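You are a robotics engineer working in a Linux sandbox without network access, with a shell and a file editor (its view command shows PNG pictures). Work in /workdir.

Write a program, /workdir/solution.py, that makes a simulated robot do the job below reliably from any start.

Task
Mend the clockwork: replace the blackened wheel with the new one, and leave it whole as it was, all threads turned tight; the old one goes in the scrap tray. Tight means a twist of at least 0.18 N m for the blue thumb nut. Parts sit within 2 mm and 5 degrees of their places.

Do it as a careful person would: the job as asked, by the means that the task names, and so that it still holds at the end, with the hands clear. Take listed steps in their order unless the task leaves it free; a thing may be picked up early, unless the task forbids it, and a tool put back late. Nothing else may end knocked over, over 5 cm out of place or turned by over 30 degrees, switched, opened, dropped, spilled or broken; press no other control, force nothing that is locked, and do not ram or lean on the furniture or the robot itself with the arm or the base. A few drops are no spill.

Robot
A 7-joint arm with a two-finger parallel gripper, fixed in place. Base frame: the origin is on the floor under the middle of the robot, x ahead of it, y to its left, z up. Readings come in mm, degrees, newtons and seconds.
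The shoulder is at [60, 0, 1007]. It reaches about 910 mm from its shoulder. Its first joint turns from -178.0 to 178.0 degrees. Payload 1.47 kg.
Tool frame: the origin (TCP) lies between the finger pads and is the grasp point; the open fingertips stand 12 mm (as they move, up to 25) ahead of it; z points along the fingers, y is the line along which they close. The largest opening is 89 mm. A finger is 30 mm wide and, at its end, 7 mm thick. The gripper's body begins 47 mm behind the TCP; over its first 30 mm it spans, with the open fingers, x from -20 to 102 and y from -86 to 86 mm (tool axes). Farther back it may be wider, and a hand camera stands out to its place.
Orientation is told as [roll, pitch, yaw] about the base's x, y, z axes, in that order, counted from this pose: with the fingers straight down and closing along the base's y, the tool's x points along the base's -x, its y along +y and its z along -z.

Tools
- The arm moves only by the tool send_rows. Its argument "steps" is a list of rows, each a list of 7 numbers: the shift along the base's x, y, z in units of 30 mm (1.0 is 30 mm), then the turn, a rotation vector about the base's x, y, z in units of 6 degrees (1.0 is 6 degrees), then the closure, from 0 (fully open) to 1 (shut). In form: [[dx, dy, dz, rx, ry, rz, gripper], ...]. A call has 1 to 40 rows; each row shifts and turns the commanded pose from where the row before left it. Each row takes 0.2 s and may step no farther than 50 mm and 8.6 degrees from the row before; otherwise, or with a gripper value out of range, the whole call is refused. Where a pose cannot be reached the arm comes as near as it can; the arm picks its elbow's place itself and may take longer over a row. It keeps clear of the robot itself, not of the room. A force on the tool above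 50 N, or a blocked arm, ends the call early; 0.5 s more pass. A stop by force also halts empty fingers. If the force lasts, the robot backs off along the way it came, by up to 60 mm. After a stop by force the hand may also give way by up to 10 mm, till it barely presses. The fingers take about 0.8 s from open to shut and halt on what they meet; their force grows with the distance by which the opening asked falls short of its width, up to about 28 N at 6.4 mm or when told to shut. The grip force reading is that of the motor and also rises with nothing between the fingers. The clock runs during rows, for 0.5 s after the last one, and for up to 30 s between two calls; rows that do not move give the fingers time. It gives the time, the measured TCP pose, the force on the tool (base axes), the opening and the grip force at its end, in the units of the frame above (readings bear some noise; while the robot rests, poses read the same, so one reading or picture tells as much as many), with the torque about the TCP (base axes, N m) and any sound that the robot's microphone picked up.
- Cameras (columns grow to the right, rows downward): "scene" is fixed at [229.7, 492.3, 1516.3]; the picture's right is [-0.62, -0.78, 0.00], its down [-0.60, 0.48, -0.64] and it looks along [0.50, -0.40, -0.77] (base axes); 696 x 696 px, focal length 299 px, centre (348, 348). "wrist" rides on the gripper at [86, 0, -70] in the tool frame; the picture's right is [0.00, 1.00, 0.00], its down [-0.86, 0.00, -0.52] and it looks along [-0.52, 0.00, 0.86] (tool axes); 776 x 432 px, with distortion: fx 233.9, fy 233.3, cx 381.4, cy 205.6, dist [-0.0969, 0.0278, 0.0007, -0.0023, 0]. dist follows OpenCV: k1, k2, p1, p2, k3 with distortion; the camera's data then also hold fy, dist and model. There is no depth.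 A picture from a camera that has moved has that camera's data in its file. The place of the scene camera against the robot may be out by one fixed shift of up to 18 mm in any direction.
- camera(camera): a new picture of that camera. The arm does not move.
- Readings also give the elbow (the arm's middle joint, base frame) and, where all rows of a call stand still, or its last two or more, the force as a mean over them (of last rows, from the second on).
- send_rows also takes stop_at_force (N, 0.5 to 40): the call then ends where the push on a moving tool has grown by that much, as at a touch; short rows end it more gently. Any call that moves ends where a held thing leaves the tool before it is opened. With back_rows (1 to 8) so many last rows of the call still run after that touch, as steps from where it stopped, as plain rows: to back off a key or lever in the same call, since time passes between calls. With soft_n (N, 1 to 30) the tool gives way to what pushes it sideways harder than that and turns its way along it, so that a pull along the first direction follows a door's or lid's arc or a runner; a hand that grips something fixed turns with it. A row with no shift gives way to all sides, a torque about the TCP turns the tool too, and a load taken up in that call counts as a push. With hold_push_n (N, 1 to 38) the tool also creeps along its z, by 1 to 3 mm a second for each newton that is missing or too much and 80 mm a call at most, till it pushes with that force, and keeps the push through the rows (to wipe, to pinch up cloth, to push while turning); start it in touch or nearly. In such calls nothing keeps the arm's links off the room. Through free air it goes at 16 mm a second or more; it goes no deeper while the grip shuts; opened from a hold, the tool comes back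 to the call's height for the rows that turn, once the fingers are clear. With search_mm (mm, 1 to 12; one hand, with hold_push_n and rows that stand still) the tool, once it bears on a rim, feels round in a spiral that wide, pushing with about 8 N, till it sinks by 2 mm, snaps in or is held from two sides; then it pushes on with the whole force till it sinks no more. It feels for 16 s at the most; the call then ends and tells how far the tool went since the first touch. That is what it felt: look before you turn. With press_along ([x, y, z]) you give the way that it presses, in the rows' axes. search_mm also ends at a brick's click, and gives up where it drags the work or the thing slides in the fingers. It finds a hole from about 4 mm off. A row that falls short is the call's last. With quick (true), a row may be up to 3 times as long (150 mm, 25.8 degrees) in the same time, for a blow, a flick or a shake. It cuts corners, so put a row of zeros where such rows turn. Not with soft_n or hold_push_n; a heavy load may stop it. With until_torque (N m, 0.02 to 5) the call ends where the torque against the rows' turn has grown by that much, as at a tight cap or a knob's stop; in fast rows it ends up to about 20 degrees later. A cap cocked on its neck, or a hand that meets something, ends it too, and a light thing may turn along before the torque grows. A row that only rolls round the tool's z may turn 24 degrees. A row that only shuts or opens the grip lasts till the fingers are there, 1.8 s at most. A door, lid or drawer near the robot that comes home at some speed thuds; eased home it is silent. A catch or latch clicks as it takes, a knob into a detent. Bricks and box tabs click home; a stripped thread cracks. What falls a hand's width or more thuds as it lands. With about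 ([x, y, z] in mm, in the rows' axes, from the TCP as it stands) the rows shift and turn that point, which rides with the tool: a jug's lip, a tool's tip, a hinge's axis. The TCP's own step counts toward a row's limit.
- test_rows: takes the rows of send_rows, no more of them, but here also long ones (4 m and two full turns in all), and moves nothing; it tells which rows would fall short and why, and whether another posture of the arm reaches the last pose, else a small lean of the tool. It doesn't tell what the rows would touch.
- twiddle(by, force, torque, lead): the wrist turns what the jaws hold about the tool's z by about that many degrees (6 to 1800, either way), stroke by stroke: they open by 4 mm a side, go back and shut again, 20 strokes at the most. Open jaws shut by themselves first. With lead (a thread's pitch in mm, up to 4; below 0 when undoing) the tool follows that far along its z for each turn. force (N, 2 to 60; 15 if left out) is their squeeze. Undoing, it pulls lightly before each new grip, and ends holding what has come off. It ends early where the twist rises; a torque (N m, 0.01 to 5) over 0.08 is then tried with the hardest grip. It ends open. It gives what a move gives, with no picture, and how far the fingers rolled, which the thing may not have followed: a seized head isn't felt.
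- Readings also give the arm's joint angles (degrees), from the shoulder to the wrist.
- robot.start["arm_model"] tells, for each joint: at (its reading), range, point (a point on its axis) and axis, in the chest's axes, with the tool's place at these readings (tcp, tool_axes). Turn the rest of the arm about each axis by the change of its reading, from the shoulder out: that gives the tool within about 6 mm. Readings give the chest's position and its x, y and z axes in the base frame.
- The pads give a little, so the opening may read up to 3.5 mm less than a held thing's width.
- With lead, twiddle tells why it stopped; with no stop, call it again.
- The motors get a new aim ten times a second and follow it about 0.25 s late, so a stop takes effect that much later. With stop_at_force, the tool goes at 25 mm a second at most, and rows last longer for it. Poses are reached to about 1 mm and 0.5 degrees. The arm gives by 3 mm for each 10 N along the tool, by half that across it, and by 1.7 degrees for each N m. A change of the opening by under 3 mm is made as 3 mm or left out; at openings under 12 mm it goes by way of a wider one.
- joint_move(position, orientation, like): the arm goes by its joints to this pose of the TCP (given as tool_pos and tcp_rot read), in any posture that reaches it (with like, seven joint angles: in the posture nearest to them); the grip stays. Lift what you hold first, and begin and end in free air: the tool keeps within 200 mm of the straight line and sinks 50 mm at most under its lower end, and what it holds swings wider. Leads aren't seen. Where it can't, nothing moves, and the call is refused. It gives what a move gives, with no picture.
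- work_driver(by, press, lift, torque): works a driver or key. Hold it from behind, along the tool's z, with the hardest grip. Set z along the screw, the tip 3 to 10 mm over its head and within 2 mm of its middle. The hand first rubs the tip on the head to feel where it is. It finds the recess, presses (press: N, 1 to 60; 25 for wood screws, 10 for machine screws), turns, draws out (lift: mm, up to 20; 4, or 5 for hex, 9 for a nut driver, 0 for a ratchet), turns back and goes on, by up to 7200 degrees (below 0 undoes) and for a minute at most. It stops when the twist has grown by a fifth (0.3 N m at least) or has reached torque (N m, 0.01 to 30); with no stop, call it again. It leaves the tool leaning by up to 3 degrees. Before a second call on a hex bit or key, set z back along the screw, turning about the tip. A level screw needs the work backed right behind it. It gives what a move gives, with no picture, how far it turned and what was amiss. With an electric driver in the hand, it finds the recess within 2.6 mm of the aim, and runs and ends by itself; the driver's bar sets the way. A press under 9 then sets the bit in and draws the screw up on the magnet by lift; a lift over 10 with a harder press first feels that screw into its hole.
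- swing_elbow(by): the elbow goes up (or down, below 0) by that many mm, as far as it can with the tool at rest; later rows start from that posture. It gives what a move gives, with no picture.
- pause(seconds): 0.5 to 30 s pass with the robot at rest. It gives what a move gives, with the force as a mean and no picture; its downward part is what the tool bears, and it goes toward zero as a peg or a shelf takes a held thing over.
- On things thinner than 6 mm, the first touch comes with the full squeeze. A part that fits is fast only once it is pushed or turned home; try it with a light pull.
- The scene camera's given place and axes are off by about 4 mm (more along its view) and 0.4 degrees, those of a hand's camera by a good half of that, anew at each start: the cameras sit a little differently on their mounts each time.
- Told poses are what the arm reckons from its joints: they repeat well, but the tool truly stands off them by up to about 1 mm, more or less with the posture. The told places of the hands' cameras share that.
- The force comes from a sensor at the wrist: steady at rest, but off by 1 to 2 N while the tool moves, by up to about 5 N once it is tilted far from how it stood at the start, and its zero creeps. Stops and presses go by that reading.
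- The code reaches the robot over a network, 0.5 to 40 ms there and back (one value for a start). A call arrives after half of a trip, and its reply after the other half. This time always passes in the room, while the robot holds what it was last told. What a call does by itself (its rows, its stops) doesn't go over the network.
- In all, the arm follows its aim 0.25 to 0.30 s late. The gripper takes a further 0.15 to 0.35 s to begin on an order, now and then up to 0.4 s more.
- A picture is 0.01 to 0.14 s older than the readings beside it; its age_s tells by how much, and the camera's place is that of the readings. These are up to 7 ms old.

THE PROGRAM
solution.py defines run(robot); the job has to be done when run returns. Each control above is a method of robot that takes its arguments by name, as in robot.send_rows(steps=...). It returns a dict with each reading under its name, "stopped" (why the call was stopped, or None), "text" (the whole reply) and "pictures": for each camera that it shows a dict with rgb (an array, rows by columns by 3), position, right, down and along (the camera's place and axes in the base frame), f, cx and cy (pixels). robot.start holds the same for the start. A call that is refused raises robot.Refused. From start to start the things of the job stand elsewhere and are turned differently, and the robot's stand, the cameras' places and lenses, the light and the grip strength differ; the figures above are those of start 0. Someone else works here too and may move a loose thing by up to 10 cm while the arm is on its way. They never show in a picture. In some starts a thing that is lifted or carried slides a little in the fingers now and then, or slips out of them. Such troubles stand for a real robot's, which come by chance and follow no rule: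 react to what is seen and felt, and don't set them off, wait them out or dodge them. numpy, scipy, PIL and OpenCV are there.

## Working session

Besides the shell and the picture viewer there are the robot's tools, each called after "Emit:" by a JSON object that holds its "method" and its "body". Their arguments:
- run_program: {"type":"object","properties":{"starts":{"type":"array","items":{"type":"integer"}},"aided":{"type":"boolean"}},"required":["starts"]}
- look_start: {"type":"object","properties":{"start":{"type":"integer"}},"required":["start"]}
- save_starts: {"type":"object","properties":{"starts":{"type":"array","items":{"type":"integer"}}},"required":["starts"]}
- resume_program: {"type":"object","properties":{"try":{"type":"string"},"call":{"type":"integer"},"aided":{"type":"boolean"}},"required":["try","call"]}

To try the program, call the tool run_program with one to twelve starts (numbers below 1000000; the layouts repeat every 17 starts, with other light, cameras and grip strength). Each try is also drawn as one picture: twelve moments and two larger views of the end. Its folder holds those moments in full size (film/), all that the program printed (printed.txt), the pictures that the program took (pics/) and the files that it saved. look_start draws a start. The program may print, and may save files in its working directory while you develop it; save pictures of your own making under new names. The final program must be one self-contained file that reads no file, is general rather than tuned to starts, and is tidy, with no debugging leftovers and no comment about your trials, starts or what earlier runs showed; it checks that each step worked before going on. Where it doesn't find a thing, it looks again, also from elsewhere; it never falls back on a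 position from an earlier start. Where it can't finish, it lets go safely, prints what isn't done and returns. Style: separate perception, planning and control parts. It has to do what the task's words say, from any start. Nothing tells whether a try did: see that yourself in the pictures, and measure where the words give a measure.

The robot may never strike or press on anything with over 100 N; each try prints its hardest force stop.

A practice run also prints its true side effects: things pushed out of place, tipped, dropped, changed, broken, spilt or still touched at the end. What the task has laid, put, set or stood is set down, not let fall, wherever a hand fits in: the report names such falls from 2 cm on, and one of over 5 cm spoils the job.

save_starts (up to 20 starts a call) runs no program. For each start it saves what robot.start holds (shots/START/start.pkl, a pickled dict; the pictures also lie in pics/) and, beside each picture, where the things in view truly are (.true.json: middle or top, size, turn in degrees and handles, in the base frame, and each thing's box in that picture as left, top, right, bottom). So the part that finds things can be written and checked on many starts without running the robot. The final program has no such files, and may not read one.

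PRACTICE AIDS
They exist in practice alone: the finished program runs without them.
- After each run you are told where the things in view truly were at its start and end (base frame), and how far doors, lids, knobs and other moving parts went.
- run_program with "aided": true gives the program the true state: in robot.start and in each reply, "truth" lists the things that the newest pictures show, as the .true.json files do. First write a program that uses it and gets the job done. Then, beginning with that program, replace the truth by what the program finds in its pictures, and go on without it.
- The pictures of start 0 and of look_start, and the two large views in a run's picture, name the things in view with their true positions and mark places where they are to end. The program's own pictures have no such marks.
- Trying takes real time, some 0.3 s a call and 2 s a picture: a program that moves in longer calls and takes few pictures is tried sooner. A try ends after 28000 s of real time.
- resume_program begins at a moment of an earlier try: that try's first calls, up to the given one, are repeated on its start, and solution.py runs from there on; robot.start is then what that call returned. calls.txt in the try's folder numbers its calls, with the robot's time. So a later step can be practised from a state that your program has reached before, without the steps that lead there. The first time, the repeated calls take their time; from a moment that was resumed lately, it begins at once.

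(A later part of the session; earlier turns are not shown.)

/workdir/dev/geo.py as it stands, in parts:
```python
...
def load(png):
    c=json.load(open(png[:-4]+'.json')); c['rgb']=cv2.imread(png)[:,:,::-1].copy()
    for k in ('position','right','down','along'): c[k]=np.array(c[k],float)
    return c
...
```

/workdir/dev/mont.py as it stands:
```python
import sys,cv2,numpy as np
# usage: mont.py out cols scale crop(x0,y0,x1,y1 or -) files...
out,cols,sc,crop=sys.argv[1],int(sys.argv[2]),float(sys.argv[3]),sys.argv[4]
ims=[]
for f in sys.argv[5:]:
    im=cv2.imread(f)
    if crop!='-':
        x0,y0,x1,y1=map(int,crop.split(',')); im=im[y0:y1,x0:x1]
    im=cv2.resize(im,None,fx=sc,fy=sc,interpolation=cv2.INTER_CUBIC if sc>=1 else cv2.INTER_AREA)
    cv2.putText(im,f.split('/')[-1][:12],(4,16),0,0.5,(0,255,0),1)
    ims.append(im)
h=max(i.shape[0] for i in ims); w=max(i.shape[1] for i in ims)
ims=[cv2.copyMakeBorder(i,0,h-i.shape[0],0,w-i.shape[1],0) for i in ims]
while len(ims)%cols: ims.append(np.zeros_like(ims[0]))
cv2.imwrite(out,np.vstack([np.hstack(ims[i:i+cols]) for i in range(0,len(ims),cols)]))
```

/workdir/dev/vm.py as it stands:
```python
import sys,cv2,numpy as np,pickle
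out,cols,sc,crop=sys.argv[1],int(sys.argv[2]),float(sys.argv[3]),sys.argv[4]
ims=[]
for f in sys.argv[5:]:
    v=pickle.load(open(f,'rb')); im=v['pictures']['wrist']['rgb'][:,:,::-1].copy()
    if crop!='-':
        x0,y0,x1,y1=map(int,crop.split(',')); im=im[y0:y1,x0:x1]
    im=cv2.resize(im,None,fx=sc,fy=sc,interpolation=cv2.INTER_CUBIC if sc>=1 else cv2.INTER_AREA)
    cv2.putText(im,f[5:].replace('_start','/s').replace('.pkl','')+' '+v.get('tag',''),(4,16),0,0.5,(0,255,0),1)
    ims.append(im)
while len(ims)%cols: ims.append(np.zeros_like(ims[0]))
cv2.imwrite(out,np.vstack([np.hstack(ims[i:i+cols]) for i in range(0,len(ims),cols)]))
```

View /workdir/dev/m0.png

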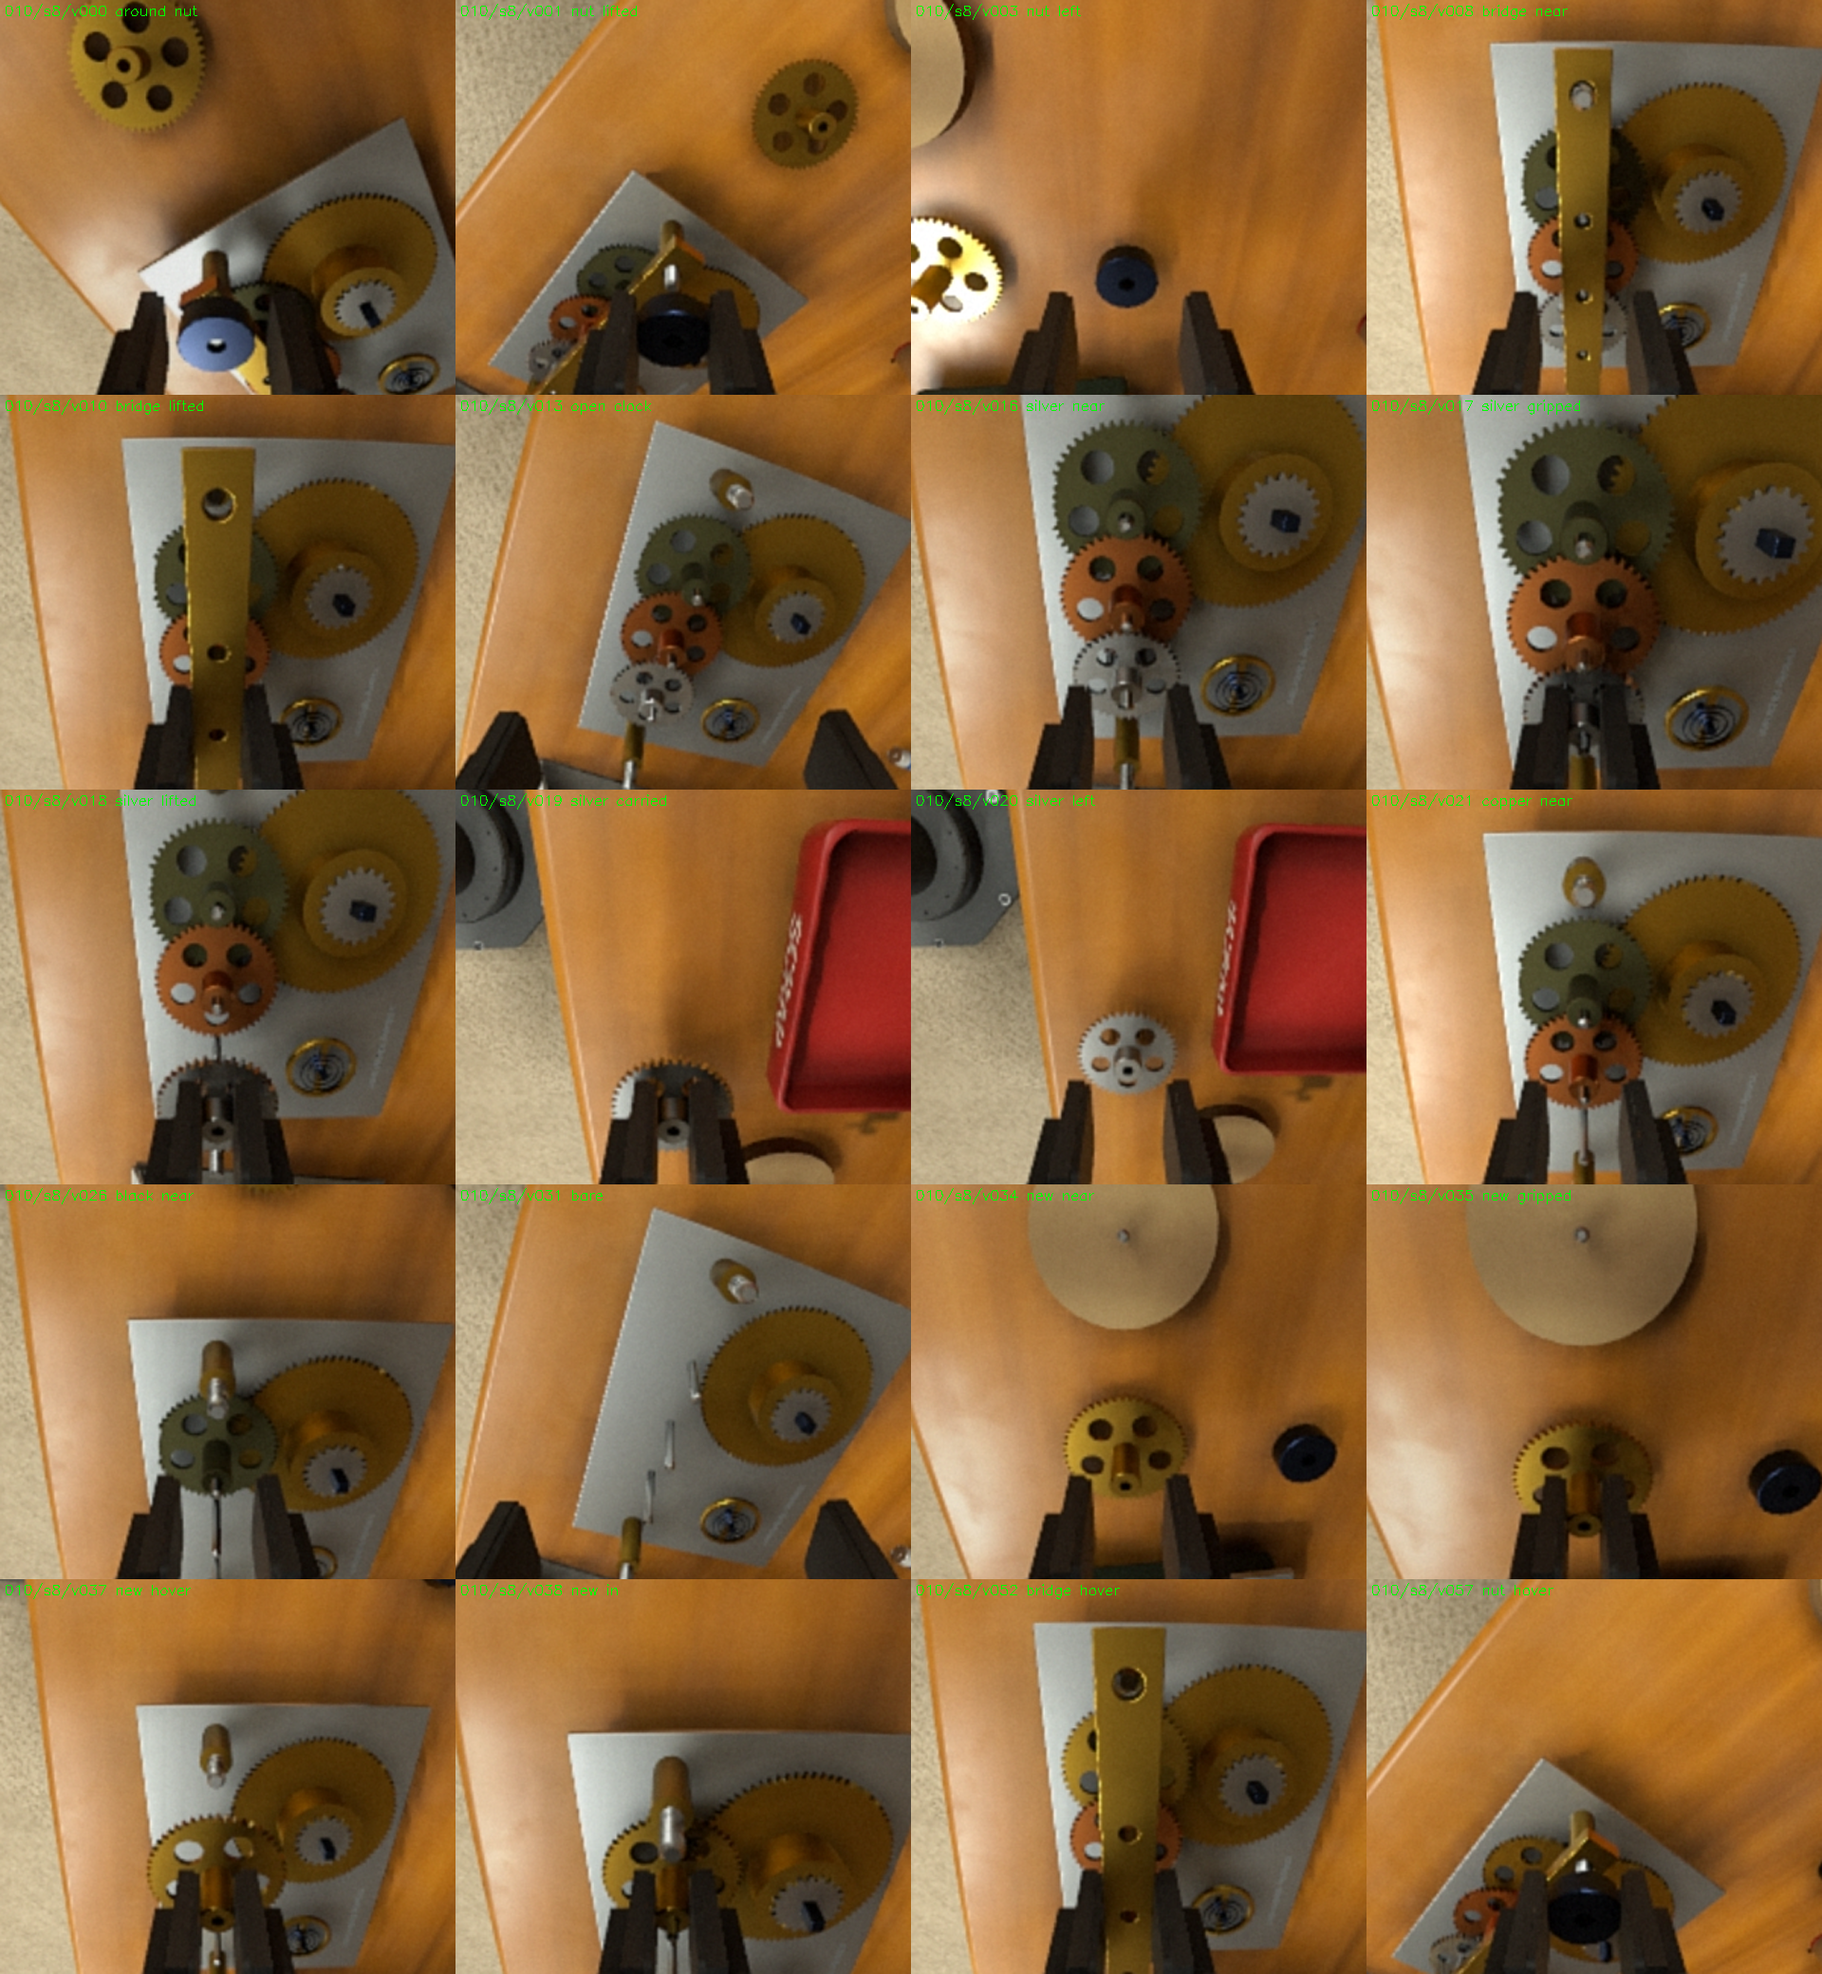

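```bash
cd /workdir; python - <<'E'
import pickle,glob
for s in (0,4,6,8):
    prev={}
    print('== start',s)
    for f in sorted(glob.glob(f'runs/010_start{s}/v*.pkl')):
        v=pickle.load(open(f,'rb'))
        for i,t in enumerate(v['truth']):
            if any(k in t['name'] for k in ('silver','new wheel','plate','stand','scrap')):
                k=t['name']; c=t.get('centre',t.get('top'))
                val=(tuple(c),t.get('tilt'))
                if prev.get(k)!=val: print(f[-8:-4],v['tag'],v['pose'][0],k,val,t.get('yaw'))
                prev[k]=val
E
sed -n 126,256p runs/010_start0/log.txt | grep -v -E "TRUTH" | cut -c1-150 | grep -E "^(go|grip)" | awk 'NR>20 && NR<40'
```

```text
== start 0
v000 around nut [567.5, 230.6, 873.2] clockwork plate ((636.0, 194.0, 817.0), 0) -51.0
v000 around nut [567.5, 230.6, 873.2] new wheel ((541.0, 354.0, 795.0), 0) 154.0
v000 around nut [567.5, 230.6, 873.2] silver escape wheel ((633.0, 150.0, 821.0), 0) -51.0
v000 around nut [567.5, 230.6, 873.2] clock scrap ((375.0, 410.0, 784.0), None) -45.0
v000 around nut [567.5, 230.6, 873.2] wheel stand ((435.0, 308.0, 791.0), 0) -135.0
v000 around nut [567.5, 230.6, 873.2] scrap tray ((375.0, 410.0, 791.0), 0) -45.0
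v018 silver lifted [632.5, 150.3, 883.7] silver escape wheel ((632.0, 150.0, 853.0), 0) -51.0
v019 silver carried [502.6, 423.8, 835.5] silver escape wheel ((502.0, 424.0, 805.0), 0) -45.0
v020 silver left [502.0, 424.2, 861.2] silver escape wheel ((503.0, 424.0, 795.0), 0) -45.0
v025 copper left [452.7, 473.7, 861.5] silver escape wheel ((517.0, 470.0, 795.0), 51) -30.0
v026 black near [591.5, 201.1, 873.9] silver escape wheel ((521.0, 483.0, 795.0), 53) -29.0
v035 new gripped [541.2, 353.8, 825.8] new wheel ((541.0, 354.0, 795.0), 1) 154.0
v036 new lifted [541.0, 353.6, 835.9] new wheel ((541.0, 354.0, 805.0), 1) 154.0
v037 new hover [592.2, 199.9, 891.8] new wheel ((592.0, 200.0, 861.0), 1) 148.0
v038 new in [592.3, 199.5, 851.8] new wheel ((592.0, 200.0, 821.0), 1) 148.0
v039 copper near [451.8, 474.5, 847.9] new wheel ((592.0, 200.0, 821.0), 0) 148.0
== start 4
v000 around nut [512.1, 145.9, 871.6] clockwork plate ((590.0, 141.0, 817.0), 0) -26.0
v000 around nut [512.1, 145.9, 871.6] new wheel ((482.0, 262.0, 795.0), 0) 131.0
v000 around nut [512.1, 145.9, 871.6] silver escape wheel ((606.0, 100.0, 821.0), 0) -26.0
v000 around nut [512.1, 145.9, 871.6] clock scrap ((339.0, 375.0, 784.0), None) -45.0
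v000 around nut [512.1, 145.9, 871.6] wheel stand ((399.0, 272.0, 791.0), 0) -135.0
v000 around nut [512.1, 145.9, 871.6] scrap tray ((339.0, 375.0, 791.0), 0) -45.0
v018 silver lifted [605.8, 99.4, 884.6] silver escape wheel ((606.0, 100.0, 854.0), 0) -26.0
v019 silver carried [306.8, 286.4, 836.7] silver escape wheel ((307.0, 288.0, 805.0), 1) -45.0
v020 silver left [307.0, 286.8, 860.9] silver escape wheel ((307.0, 288.0, 795.0), 0) -45.0
v036 new lifted [481.9, 260.9, 835.6] new wheel ((482.0, 262.0, 805.0), 0) 132.0
v037 new hover [548.2, 128.6, 892.5] new wheel ((548.0, 129.0, 862.0), 1) 151.0
v038 new in [548.2, 127.9, 851.7] new wheel ((549.0, 128.0, 821.0), 1) 152.0
v039 copper near [258.0, 336.4, 847.7] new wheel ((549.0, 128.0, 821.0), 0) 152.0
v046 silver gripped [306.6, 286.9, 826.0] silver escape wheel ((307.0, 288.0, 795.0), 1) -45.0
v047 silver lifted [307.3, 286.9, 835.4] silver escape wheel ((308.0, 288.0, 805.0), 1) -45.0
v048 stop [308.4, 286.2, 905.7] silver escape wheel ((329.0, 298.0, 795.0), 54) -55.0
v048 stop [308.4, 286.2, 905.7] clock scrap ((340.0, 376.0, 784.0), None) -44.0
v048 stop [308.4, 286.2, 905.7] scrap tray ((340.0, 376.0, 791.0), 0) -44.0
== start 6
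v000 around nut [603.5, 246.4, 871.1] clockwork plate ((629.0, 172.0, 817.0), 0) -94.0
v000 around nut [603.5, 246.4, 871.1] new wheel ((518.0, 304.0, 795.0), 0) 33.0
v000 around nut [603.5, 246.4, 871.1] silver escape wheel ((596.0, 143.0, 821.0), 0) -94.0
v000 around nut [603.5, 246.4, 871.1] clock scrap ((375.0, 410.0, 784.0), None) -45.0
v000 around nut [603.5, 246.4, 871.1] wheel stand ((435.0, 308.0, 791.0), 0) -135.0
v001 nut lifted [604.0, 246.3, 900.9] clockwork plate ((628.0, 172.0, 817.0), 0) -94.0
v001 nut lifted [604.0, 246.3, 900.9] silver escape wheel ((596.0, 142.0, 821.0), 0) -94.0
v002 nut carried [466.8, 218.9, 815.7] scrap tray ((375.0, 410.0, 791.0), 0) -45.0
v018 silver lifted [596.7, 142.6, 884.1] silver escape wheel ((596.0, 143.0, 853.0), 0) -94.0
v019 silver carried [342.9, 322.6, 835.3] silver escape wheel ((343.0, 322.0, 805.0), 0) -45.0
v020 silver left [342.3, 321.5, 861.0] silver escape wheel ((344.0, 320.0, 795.0), 0) -45.0
v035 new gripped [517.5, 304.2, 825.1] new wheel ((518.0, 304.0, 795.0), 1) 34.0
v036 new lifted [517.4, 304.0, 835.7] new wheel ((518.0, 303.0, 806.0), 1) 34.0
v037 new hover [601.3, 206.9, 892.7] new wheel ((601.0, 206.0, 863.0), 1) -13.0
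v038 new stuck [601.2, 207.2, 887.1] new wheel ((601.0, 206.0, 857.0), 1) -12.0
v039 new in [600.1, 206.8, 850.8] new wheel ((600.0, 206.0, 821.0), 1) -8.0
v040 copper near [294.7, 372.2, 850.6] new wheel ((601.0, 206.0, 821.0), 0) -8.0
== start 8
v000 around nut [584.4, 147.5, 872.0] clockwork plate ((659.0, 127.0, 817.0), 0) -38.0
v000 around nut [584.4, 147.5, 872.0] new wheel ((530.0, 213.0, 795.0), 0) 104.0
v000 around nut [584.4, 147.5, 872.0] silver escape wheel ((666.0, 83.0, 821.0), 0) -38.0
v000 around nut [584.4, 147.5, 872.0] clock scrap ((410.0, 375.0, 784.0), None) -45.0
v000 around nut [584.4, 147.5, 872.0] wheel stand ((470.0, 272.0, 791.0), 0) -135.0
v000 around nut [584.4, 147.5, 872.0] scrap tray ((410.0, 375.0, 791.0), 0) -45.0
v017 silver gripped [665.6, 83.5, 852.6] silver escape wheel ((666.0, 83.0, 821.0), 1) -38.0
v018 silver lifted [665.5, 83.1, 884.4] silver escape wheel ((666.0, 83.0, 853.0), 0) -38.0
v019 silver carried [379.1, 286.9, 835.8] silver escape wheel ((379.0, 287.0, 804.0), 1) -45.0
v020 silver left [377.9, 286.8, 861.2] silver escape wheel ((379.0, 286.0, 795.0), 0) -45.0
v035 new gripped [529.9, 213.2, 825.9] new wheel ((530.0, 213.0, 795.0), 1) 104.0
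v036 new lifted [530.3, 212.7, 836.3] new wheel ((530.0, 213.0, 805.0), 1) 104.0
v037 new hover [615.9, 122.7, 891.9] new wheel ((616.0, 123.0, 861.0), 1) 110.0
v038 new in [615.5, 122.7, 851.9] new wheel ((616.0, 123.0, 821.0), 0) 110.0
v045 silver gripped [379.1, 285.9, 827.2] silver escape wheel ((379.0, 286.0, 795.0), 1) -45.0
v046 silver lifted [378.6, 286.6, 837.0] silver escape wheel ((378.0, 287.0, 805.0), 1) -45.0
v047 silver hover [665.9, 82.6, 893.9] silver escape wheel ((666.0, 83.0, 862.0), 1) -38.0
v048 silver in [666.4, 82.9, 852.9] silver escape wheel ((666.0, 83.0, 821.0), 1) -38.0
v049 bridge near [515.5, 411.7, 827.4] silver escape wheel ((666.0, 83.0, 821.0), 0) -38.0
v072 screwing [696.9, 58.4, 873.9] new wheel ((615.0, 123.0, 821.0), 0) 110.0
go[592.1 199.9 852. ] t 268.1 [591.5, 200.8, 851.6] [0.0, 0.1, -51.1] F [0.1, -0.1, 0.4] T [0.02, 0.03, 0.01] op 24.3 0.1  
grip0 t 272.7 [592.0, 199.9, 851.4] [0.1, 0.1, -51.0] F [0.55, 0.14, 0.18] T [0.06, -0.02, 0.01] op 11.2 27.9  
go[592.  199.9 893.4] t 275.5 [591.9, 199.6, 893.9] [0.1, 0.1, -51.0] F [0.1, -0.3, -0.5] T [0.05, 0.03, 0.01] op 11.2 27.8  
go[592.1 199.9 905. ] t 276.3 [592.0, 200.1, 905.2] [0.0, 0.1, -51.0] F [0.1, -0.1, -0.7] T [0.02, 0.02, 0.0] op 11.2 27.9  
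go[375.  410.  905.2] t 278.3 [375.3, 409.9, 905.1] [-0.1, 0.0, -45.1] F [-0.2, -0.3, -0.6] T [0.04, -0.02, 0.01] op 11.2 28.0  
go[375. 410. 840.] t 279.5 [374.6, 410.8, 839.2] [-0.1, -0.1, -44.9] F [0.2, 0.2, -0.1] T [-0.01, 0.03, 0.02] op 11.2 28.0  
go[375. 410. 822.] t 281.9 [375.3, 409.4, 829.2] [-0.1, -0.1, -45.0] F [0.2, 0.1, 0.5] T [0.01, 0.02, 0.0] op 11.2 28.3 stopped in row 9: the force on
grip24 t 283.1 [375.2, 409.4, 829.2] [-0.1, -0.1, -45.0] F [0.23, 0.07, 0.37] T [0.01, 0.03, 0.0] op 24.3 0.0  
go[375. 410. 865.] t 284.1 [374.4, 410.1, 865.3] [0.0, -0.1, -45.0] F [0.3, 0.0, 0.5] T [0.01, 0.06, 0.02] op 24.3 0.1  
go[375. 410. 905.] t 285.1 [375.1, 410.4, 905.3] [0.0, 0.0, -45.0] F [0.0, 0.2, 0.2] T [-0.03, 0.0, 0.01] op 24.3 0.1  
grip88.7 t 286.6 [375.0, 410.4, 905.2] [-0.1, 0.0, -45.0] F [-0.11, 0.11, 0.18] T [0.0, -0.01, 0.01] op 88.7 0.1  
go[612.2 175.  890. ] t 289.0 [613.4, 173.7, 889.7] [0.0, -0.1, -20.1] F [0.1, -0.9, -0.1] T [0.12, 0.0, 0.02] op 88.7 0.0  
go[612.2 175.  890. ] t 291.6 [612.2, 175.8, 889.8] [0.0, -0.1, -84.7] F [0.0, 0.1, 0.5] T [-0.02, 0.01, 0.02] op 88.7 0.1  
go[612.2 175.  890. ] t 293.8 [611.8, 174.7, 889.7] [0.1, -0.1, -140.2] F [-0.1, 0.1, 0.0] T [-0.01, 0.0, 0.0] op 88.7 0.0  
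go[612.2 175.  905. ] t 296.9 [612.0, 174.9, 905.1] [0.0, 0.4, -50.9] F [0.1, 0.2, 0.4] T [-0.01, 0.02, 0.0] op 88.7 0.0  
grip24 t 298.6 [612.0, 174.6, 905.3] [0.0, 0.2, -50.9] F [-0.1, -0.31, 0.37] T [0.05, -0.02, 0.0] op 23.9 0.2  
go[541. 354. 905.] t 301.0 [541.4, 353.3, 904.7] [0.0, 0.0, -45.0] F [-0.1, -0.3, 0.5] T [0.06, 0.0, 0.01] op 23.9 0.1  
go[541. 354. 848.] t 303.0 [541.0, 355.1, 847.2] [0.0, 0.0, -45.0] F [0.3, -0.3, 0.1] T [0.05, 0.04, 0.02] op 23.9 0.0  
go[541. 354. 826.] t 304.6 [540.5, 354.8, 827.1] [0.0, 0.0, -45.0] F [0.1, -0.3, 0.4] T [0.06, 0.02, 0.02] op 23.9 0.1  
```

View /workdir/start0/pics/000_wrist.png

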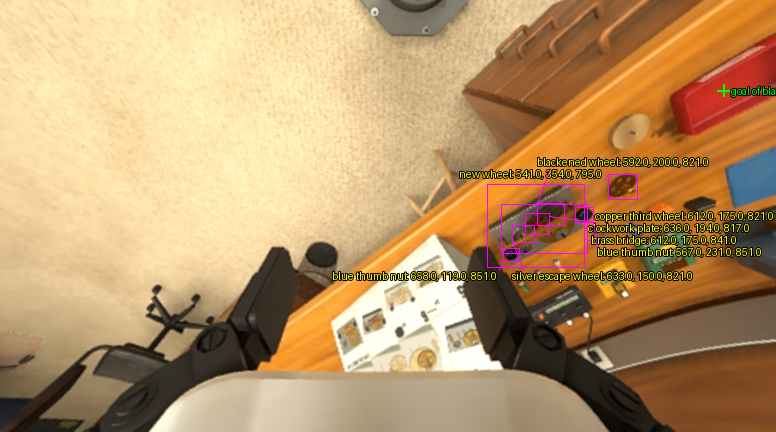

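```bash
cd /workdir; sed -n 143,156p runs/010_start0/log.txt | cut -c1-190; python dev/vm.py dev/m0.png 2 1 - runs/010_start0/v0{20,24,25,44}.pkl runs/010_start4/v0{47,48}.pkl; tail -12 runs/010_start4/log.txt | cut -c1-250; ls runs/010_start0 runs/010_start0/film | grep -v pkl; tail -20 runs/010_start0/printed.txt | cut -c1-400
```

```text
snap 23 copper lifted
   TRUTH copper third wheel [612.0, 175.0, 863.0] -51.0 0 [848.0, 878.0]
go[612.2 175.  905. ] t 252.8 [612.5, 174.1, 905.0] [-0.2, 0.0, -50.9] F [0.2, -0.1, -0.4] T [0.02, 0.04, 0.01] op 11.2 28.2  
go[452.8 473.6 905. ] t 255.1 [452.1, 473.6, 904.6] [0.3, -0.2, -45.0] F [-0.1, -0.3, -0.4] T [0.06, 0.0, 0.0] op 11.2 28.1  
go[452.8 473.6 836. ] t 257.1 [453.0, 473.9, 837.1] [0.0, 0.3, -45.0] F [-0.1, -0.3, -0.4] T [0.06, -0.01, 0.02] op 11.2 27.9  
snap 24 copper carried
go[452.8 473.6 818. ] t 259.7 [453.1, 473.9, 825.4] [0.0, 0.3, -45.0] F [-0.1, 0.0, 0.6] T [0.04, -0.06, 0.01] op 11.2 27.4 stopped in row 10: the force on the tool changed by as much as was
   extra {'stopped in row 10': "the force on the tool changed by as much as was asked; the commanded pose now lies on the row's line, as far along as the tool got"}
grip24 t 260.9 [453.1, 473.8, 825.3] [0.0, 0.3, -45.0] F [-0.23, -0.1, 0.38] T [0.02, -0.04, 0.01] op 24.3 0.1  
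go[452.8 473.6 861. ] t 261.9 [452.7, 473.7, 861.5] [0.0, 0.3, -45.0] F [-0.2, -0.2, 0.0] T [0.03, -0.03, 0.02] op 24.3 0.0  
snap 25 copper left
   TRUTH copper third wheel [453.0, 474.0, 795.0] -45.0 0 [780.0, 810.0]
go[452.8 473.6 905. ] t 262.7 [452.6, 472.9, 903.8] [0.0, 0.3, -45.0] F [-0.3, 0.2, -0.2] T [-0.04, -0.04, 0.02] op 24.3 0.2  
grip24 t 263.4 [452.8, 473.2, 905.0] [0.0, 0.3, -45.0] F [-0.04, 0.18, 0.19] T [0.0, 0.01, 0.0] op 24.3 0.1  
fine t 357.3 [307.8, 286.9, 825.5] [0.2, 0.1, -45.0] F [-0.2, 0.1, 0.0] T [-0.02, -0.03, 0.01] op 24.5 0.1  
fine t 358.1 [306.9, 285.8, 826.5] [-0.3, 0.1, -45.0] F [0.3, 0.2, -0.2] T [-0.03, 0.03, 0.01] op 24.5 0.1  
fine t 358.8 [306.6, 286.9, 826.0] [-0.3, 0.1, -45.0] F [-0.1, 0.3, 0.1] T [-0.04, -0.01, 0.01] op 24.5 0.1  
grip0 t 360.0 [306.6, 286.9, 826.0] [-0.3, 0.1, -45.0] F [-0.03, 0.1, 0.15] T [-0.05, 0.02, 0.0] op 11.2 28.2  
snap 46 silver gripped
go[306.6 286.9 836. ] t 361.2 [307.3, 286.9, 835.4] [-0.3, 0.1, -45.0] F [0.2, -0.2, -0.3] T [0.02, 0.03, 0.01] op 11.2 28.1  
snap 47 silver lifted
   TRUTH silver escape wheel [308.0, 288.0, 805.0] -45.0 1 [789.0, 820.0]
go[307.1 286.6 905. ] t 362.2 [306.0, 286.8, 906.2] [0.0, 0.1, -45.0] F [0.1, 0.0, -0.1] T [0.01, 0.02, 0.01] op 4.1 2.1  
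go[605.9  99.1 905. ] t 362.6 [308.4, 286.2, 905.7] [0.0, 0.0, -45.0] F [0.3, 0.2, -0.2] T [-0.03, 0.04, 0.01] op 0.0 23.1 stopped in row 1: the held thing left the tool; the commanded pose is now the measured one 
   extra {'stopped in row 1': 'the held thing left the tool; the commanded pose is now the measured one'}
snap 48 stop
runs/010_start0:
calls.txt
film
film.png
log.txt
pics
printed.txt
solution.py

runs/010_start0/film:
00_0s.png
01_17s.png
02_54s.png
03_81s.png
04_102s.png
05_134s.png
06_160s.png
07_200s.png
08_234s.png
09_276s.png
10_342s.png
11_386s.png
STOP fit silver
```

View /workdir/dev/m0.png

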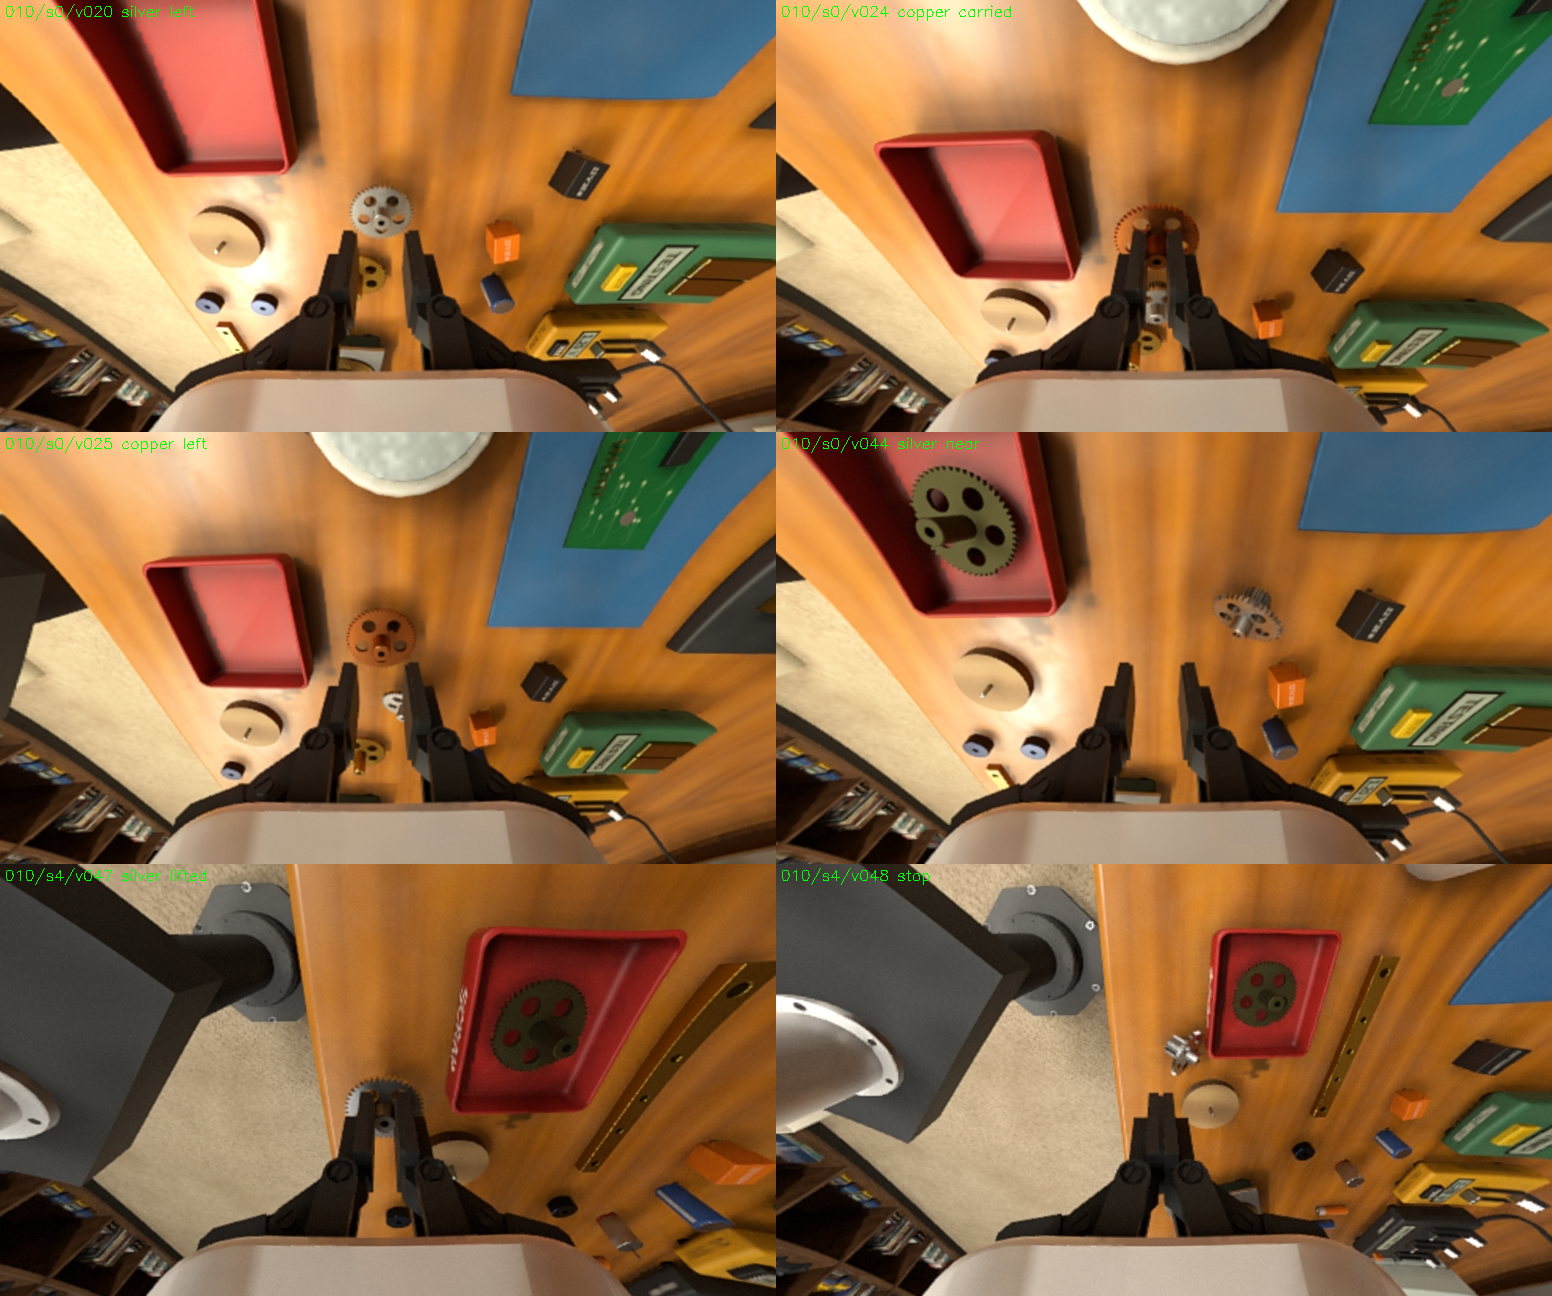

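```bash
cd /workdir
ls runs/010_start4/pics | head -5; ls runs/010_start4/pics | wc -l; cat runs/010_start4/pics/$(ls runs/010_start4/pics | grep json | sed -n 5p); echo; head -c 900 runs/010_start4/calls.txt; echo; python - <<'E'
import json,glob,collections,pickle
S=collections.defaultdict(set)
for f in glob.glob('shots/*/pics/*.true.json'):
    d=json.load(open(f)); d=d if isinstance(d,list) else d.get('things',d)
    for t in d:
        S[t['name']].add(tuple(t.get('size',())))
for k,v in S.items(): print(k,v)
s=pickle.load(open('shots/3/start.pkl','rb')); print(s.keys()); print(s['arm_model']); print({k:v for k,v in s['pictures']['wrist'].items() if k!='rgb'})
for n in range(17):
    s=pickle.load(open(f'shots/{n}/start.pkl','rb')); w=s['pictures']['wrist']
    print(n,s['tool_pos'],s['tcp_rot'],s['chest position'],w['rgb'].shape,round(w['f'],1),round(w['cx'],1),round(w['cy'],1),w['dist'][:2])
E
```

```text
000_scene.json
000_scene.png
000_wrist.json
000_wrist.png
007_wrist.json
102
{"position": [370.5, 244.2, 887.3], "right": [0.708, 0.7062, 0.001], "down": [0.6042, -0.6064, 0.517], "along": [0.3657, -0.3653, -0.8561], "f": 233.9, "cx": 381.4, "cy": 205.6, "fy": 233.3, "dist": [-0.0969, 0.0278, 0.0007, -0.0023, 0], "model": "radial", "age_s": 0.033}
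1 1.8 s joint_move
2 3.2 s send_rows
3 4.8 s send_rows
4 6.7 s send_rows
5 7.5 s send_rows
6 7.5 s camera
7 8.7 s send_rows
8 10.1 s send_rows
9 11.0 s send_rows
10 13.3 s send_rows
11 22.5 s send_rows
12 31.5 s send_rows
13 40.4 s send_rows
14 49.6 s send_rows
15 58.4 s send_rows
16 67.8 s send_rows
17 77.2 s send_rows
18 78.2 s send_rows
19 87.6 s send_rows
20 88.8 s send_rows
21 89.9 s send_rows
22 90.0 s camera
23 91.8 s send_rows
24 92.9 s send_rows
25 93.0 s camera
26 94.8 s send_rows
27 96.0 s send_rows
28 96.9 s send_rows
29 97.0 s camera
30 98.0 s send_rows
31 98.7 s send_rows
32 100.7 s send_rows
33 102.6 s send_rows
34 103.5 s send_rows
35 104.2 s send_rows
36 105.0 s send_rows
37 105.0 s camera
38 106.3 s send_rows
39 107.7 s send_rows
40 108.7 s send_rows
41 110.8 s send_rows
42 119.8 s send_rows
43 128.8 s send_rows
44 137.5 s send_rows
45 146.5 s send_rows
46 155.7 s send_
clockwork plate {(172.0, 128.0, 75.0)}
new wheel {(51.0, 51.0, 30.0)}
copper third wheel {(47.0, 47.0, 30.0)}
silver escape wheel {(41.0, 41.0, 30.0)}
brass bridge {(168.0, 16.0, 8.0)}
blue thumb nut {(26.0, 25.0, 13.0)}
blackened wheel {(51.0, 51.0, 30.0)}
clock scrap {(94.0, 84.0)}
wheel stand {(60.0, 60.0, 22.0)}
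scrap tray {(100.0, 90.0, 22.0)}
small motor {(30.0, 24.0, 37.0)}
capacitor {(28.0, 22.0, 30.0)}
relay {(32.0, 20.0, 20.0)}
double-a battery {(14.0, 14.0, 50.0)}
sponge {(95.0, 65.0, 32.0)}
flux remover pad {(90.0, 90.0, 31.0)}
solder reel {(56.0, 56.0, 28.0)}
faulty circuit board {(80.0, 55.0, 13.0)}
silicone mat {(200.0, 130.0, 4.0)}
suspect relay {(32.0, 20.0, 20.0)}
dict_keys(['stopped', 'text', 'time', 'tool_pos', 'tcp_rot', 'force', 'ft_torque', 'opening', 'finger_force', 'joint angles', 'elbow', 'chest position', 'chest axes', 'pictures', 'arm_model'])
{'at': [89.05, -32.69, -54.77, 108.07, -26.22, 91.91, -141.94], 'range': [[-175.0, 175.0], [-116.0, 118.0], [-175.0, 175.0], [-3.0, 181.0], [-175.0, 175.0], [-95.0, 178.0], [-175.0, 175.0]], 'point': [[60.0, 0.0, 0.0], [60.0, 0.0, 0.0], [57.4, -158.2, 246.6], [100.7, -133.4, 262.9], [389.4, 49.1, 344.5], [389.4, 49.1, 344.5], [449.4, 96.1, 247.6]], 'axis': [[0.0, 0.0, 1.0], [-0.9999, 0.0166, 0.0], [-0.0089, -0.54, 0.8416], [-0.5654, 0.6969, 0.4412], [0.7869, 0.6161, 0.0351], [-0.6165, 0.7874, -0.0004], [0.0017, 0.0008, -1.0]], 'slides': [False, False, False, False, False, False, False], 'tcp': [449.6, 96.2, 97.8], 'tool_axes': [[-1.0, 0.0001, -0.0017], [0.0001, 1.0, 0.0008], [0.0017, 0.0008, -1.0]]}
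{'position': array([ 363.7,   94.8, 1175.8]), 'right': array([-1.1e-03,  1.0e+00, -9.0e-04]), 'down': array([0.8549, 0.0014, 0.5187]), 'along': array([ 5.187e-01, -1.000e-04, -8.549e-01]), 'f': 233.9, 'cx': 381.4, 'cy': 205.6, 'fy': 233.3, 'dist': array([-0.0969,  0.0278,  0.0007, -0.0023,  0.    ]), 'model': 'radial', 'age_s': 0.087}
0 [439.5, -132.5, 1104.4] [0.0, 0.0, 0.1] [-0.2, 0.1, 1007.0] (432, 776, 3) 233.9 381.4 205.6 [-0.0969  0.0278]
1 [398.0, 64.2, 1104.8] [-0.1, 0.1, 0.1] [-0.0, 0.2, 1006.9] (432, 776, 3) 233.9 381.4 205.6 [-0.0969  0.0278]
2 [420.6, 206.8, 1040.2] [0.0, -0.1, 0.1] [-0.1, -0.2, 1007.0] (432, 776, 3) 233.9 381.4 205.6 [-0.0969  0.0278]
3 [449.4, 96.5, 1104.7] [0.0, -0.1, 0.0] [0.2, 0.1, 1007.0] (432, 776, 3) 233.9 381.4 205.6 [-0.0969  0.0278]
4 [292.9, 398.3, 1114.0] [-0.1, 0.0, 0.1] [-0.0, -0.2, 1007.2] (432, 776, 3) 233.9 381.4 205.6 [-0.0969  0.0278]
5 [413.9, 207.4, 1066.9] [0.0, 0.0, 0.0] [-0.0, 0.2, 1007.1] (432, 776, 3) 233.9 381.4 205.6 [-0.0969  0.0278]
6 [380.8, 374.9, 1072.4] [0.0, -0.1, 0.1] [-0.1, 0.0, 1007.2] (432, 776, 3) 233.9 381.4 205.6 [-0.0969  0.0278]
7 [372.2, 252.0, 1083.0] [0.0, 0.0, 0.0] [-0.0, -0.0, 1007.0] (432, 776, 3) 233.9 381.4 205.6 [-0.0969  0.0278]
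8 [473.6, 89.3, 1062.8] [0.0, 0.0, 0.0] [-0.0, -0.1, 1007.2] (432, 776, 3) 233.9 381.4 205.6 [-0.0969  0.0278]
9 [429.8, 316.1, 1057.4] [-0.1, 0.1, 0.1] [-0.1, -0.0, 1007.0] (432, 776, 3) 233.9 381.4 205.6 [-0.0969  0.0278]
10 [391.0, 16.1, 1095.9] [0.1, -0.1, -0.1] [-0.1, -0.0, 1007.1] (432, 776, 3) 233.9 381.4 205.6 [-0.0969  0.0278]
11 [443.0, -33.9, 1047.9] [0.0, -0.1, 0.1] [-0.0, -0.1, 1007.0] (432, 776, 3) 233.9 381.4 205.6 [-0.0969  0.0278]
12 [380.7, 92.3, 1103.9] [0.0, 0.0, 0.0] [-0.1, -0.1, 1007.0] (432, 776, 3) 233.9 381.4 205.6 [-0.0969  0.0278]
13 [451.6, -99.1, 1037.4] [0.0, 0.0, 0.1] [-0.0, 0.1, 1006.9] (432, 776, 3) 233.9 381.4 205.6 [-0.0969  0.0278]
14 [350.3, 132.6, 1044.1] [0.0, 0.0, 0.0] [0.1, -0.1, 1007.1] (432, 776, 3) 233.9 381.4 205.6 [-0.0969  0.0278]
15 [406.1, -73.2, 1108.3] [0.0, 0.0, 0.0] [-0.1, 0.0, 1007.0] (432, 776, 3) 233.9 381.4 205.6 [-0.0969  0.0278]
16 [389.4, 250.1, 1079.9] [0.0, -0.1, 0.0] [-0.1, -0.1, 1007.1] (432, 776, 3) 233.9 381.4 205.6 [-0.0969  0.0278]
```

```bash
cd /workdir; python dev/mont.py dev/m0.png 3 2 250,200,600,560 runs/010_start8/film/0{1,2,3,4,6,7}_*.png; python -c "
import cv2;print(cv2.imread('runs/010_start8/film/'+__import__('os').listdir('runs/010_start8/film')[0]).shape)"
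```

```text
(400, 640, 3)
```

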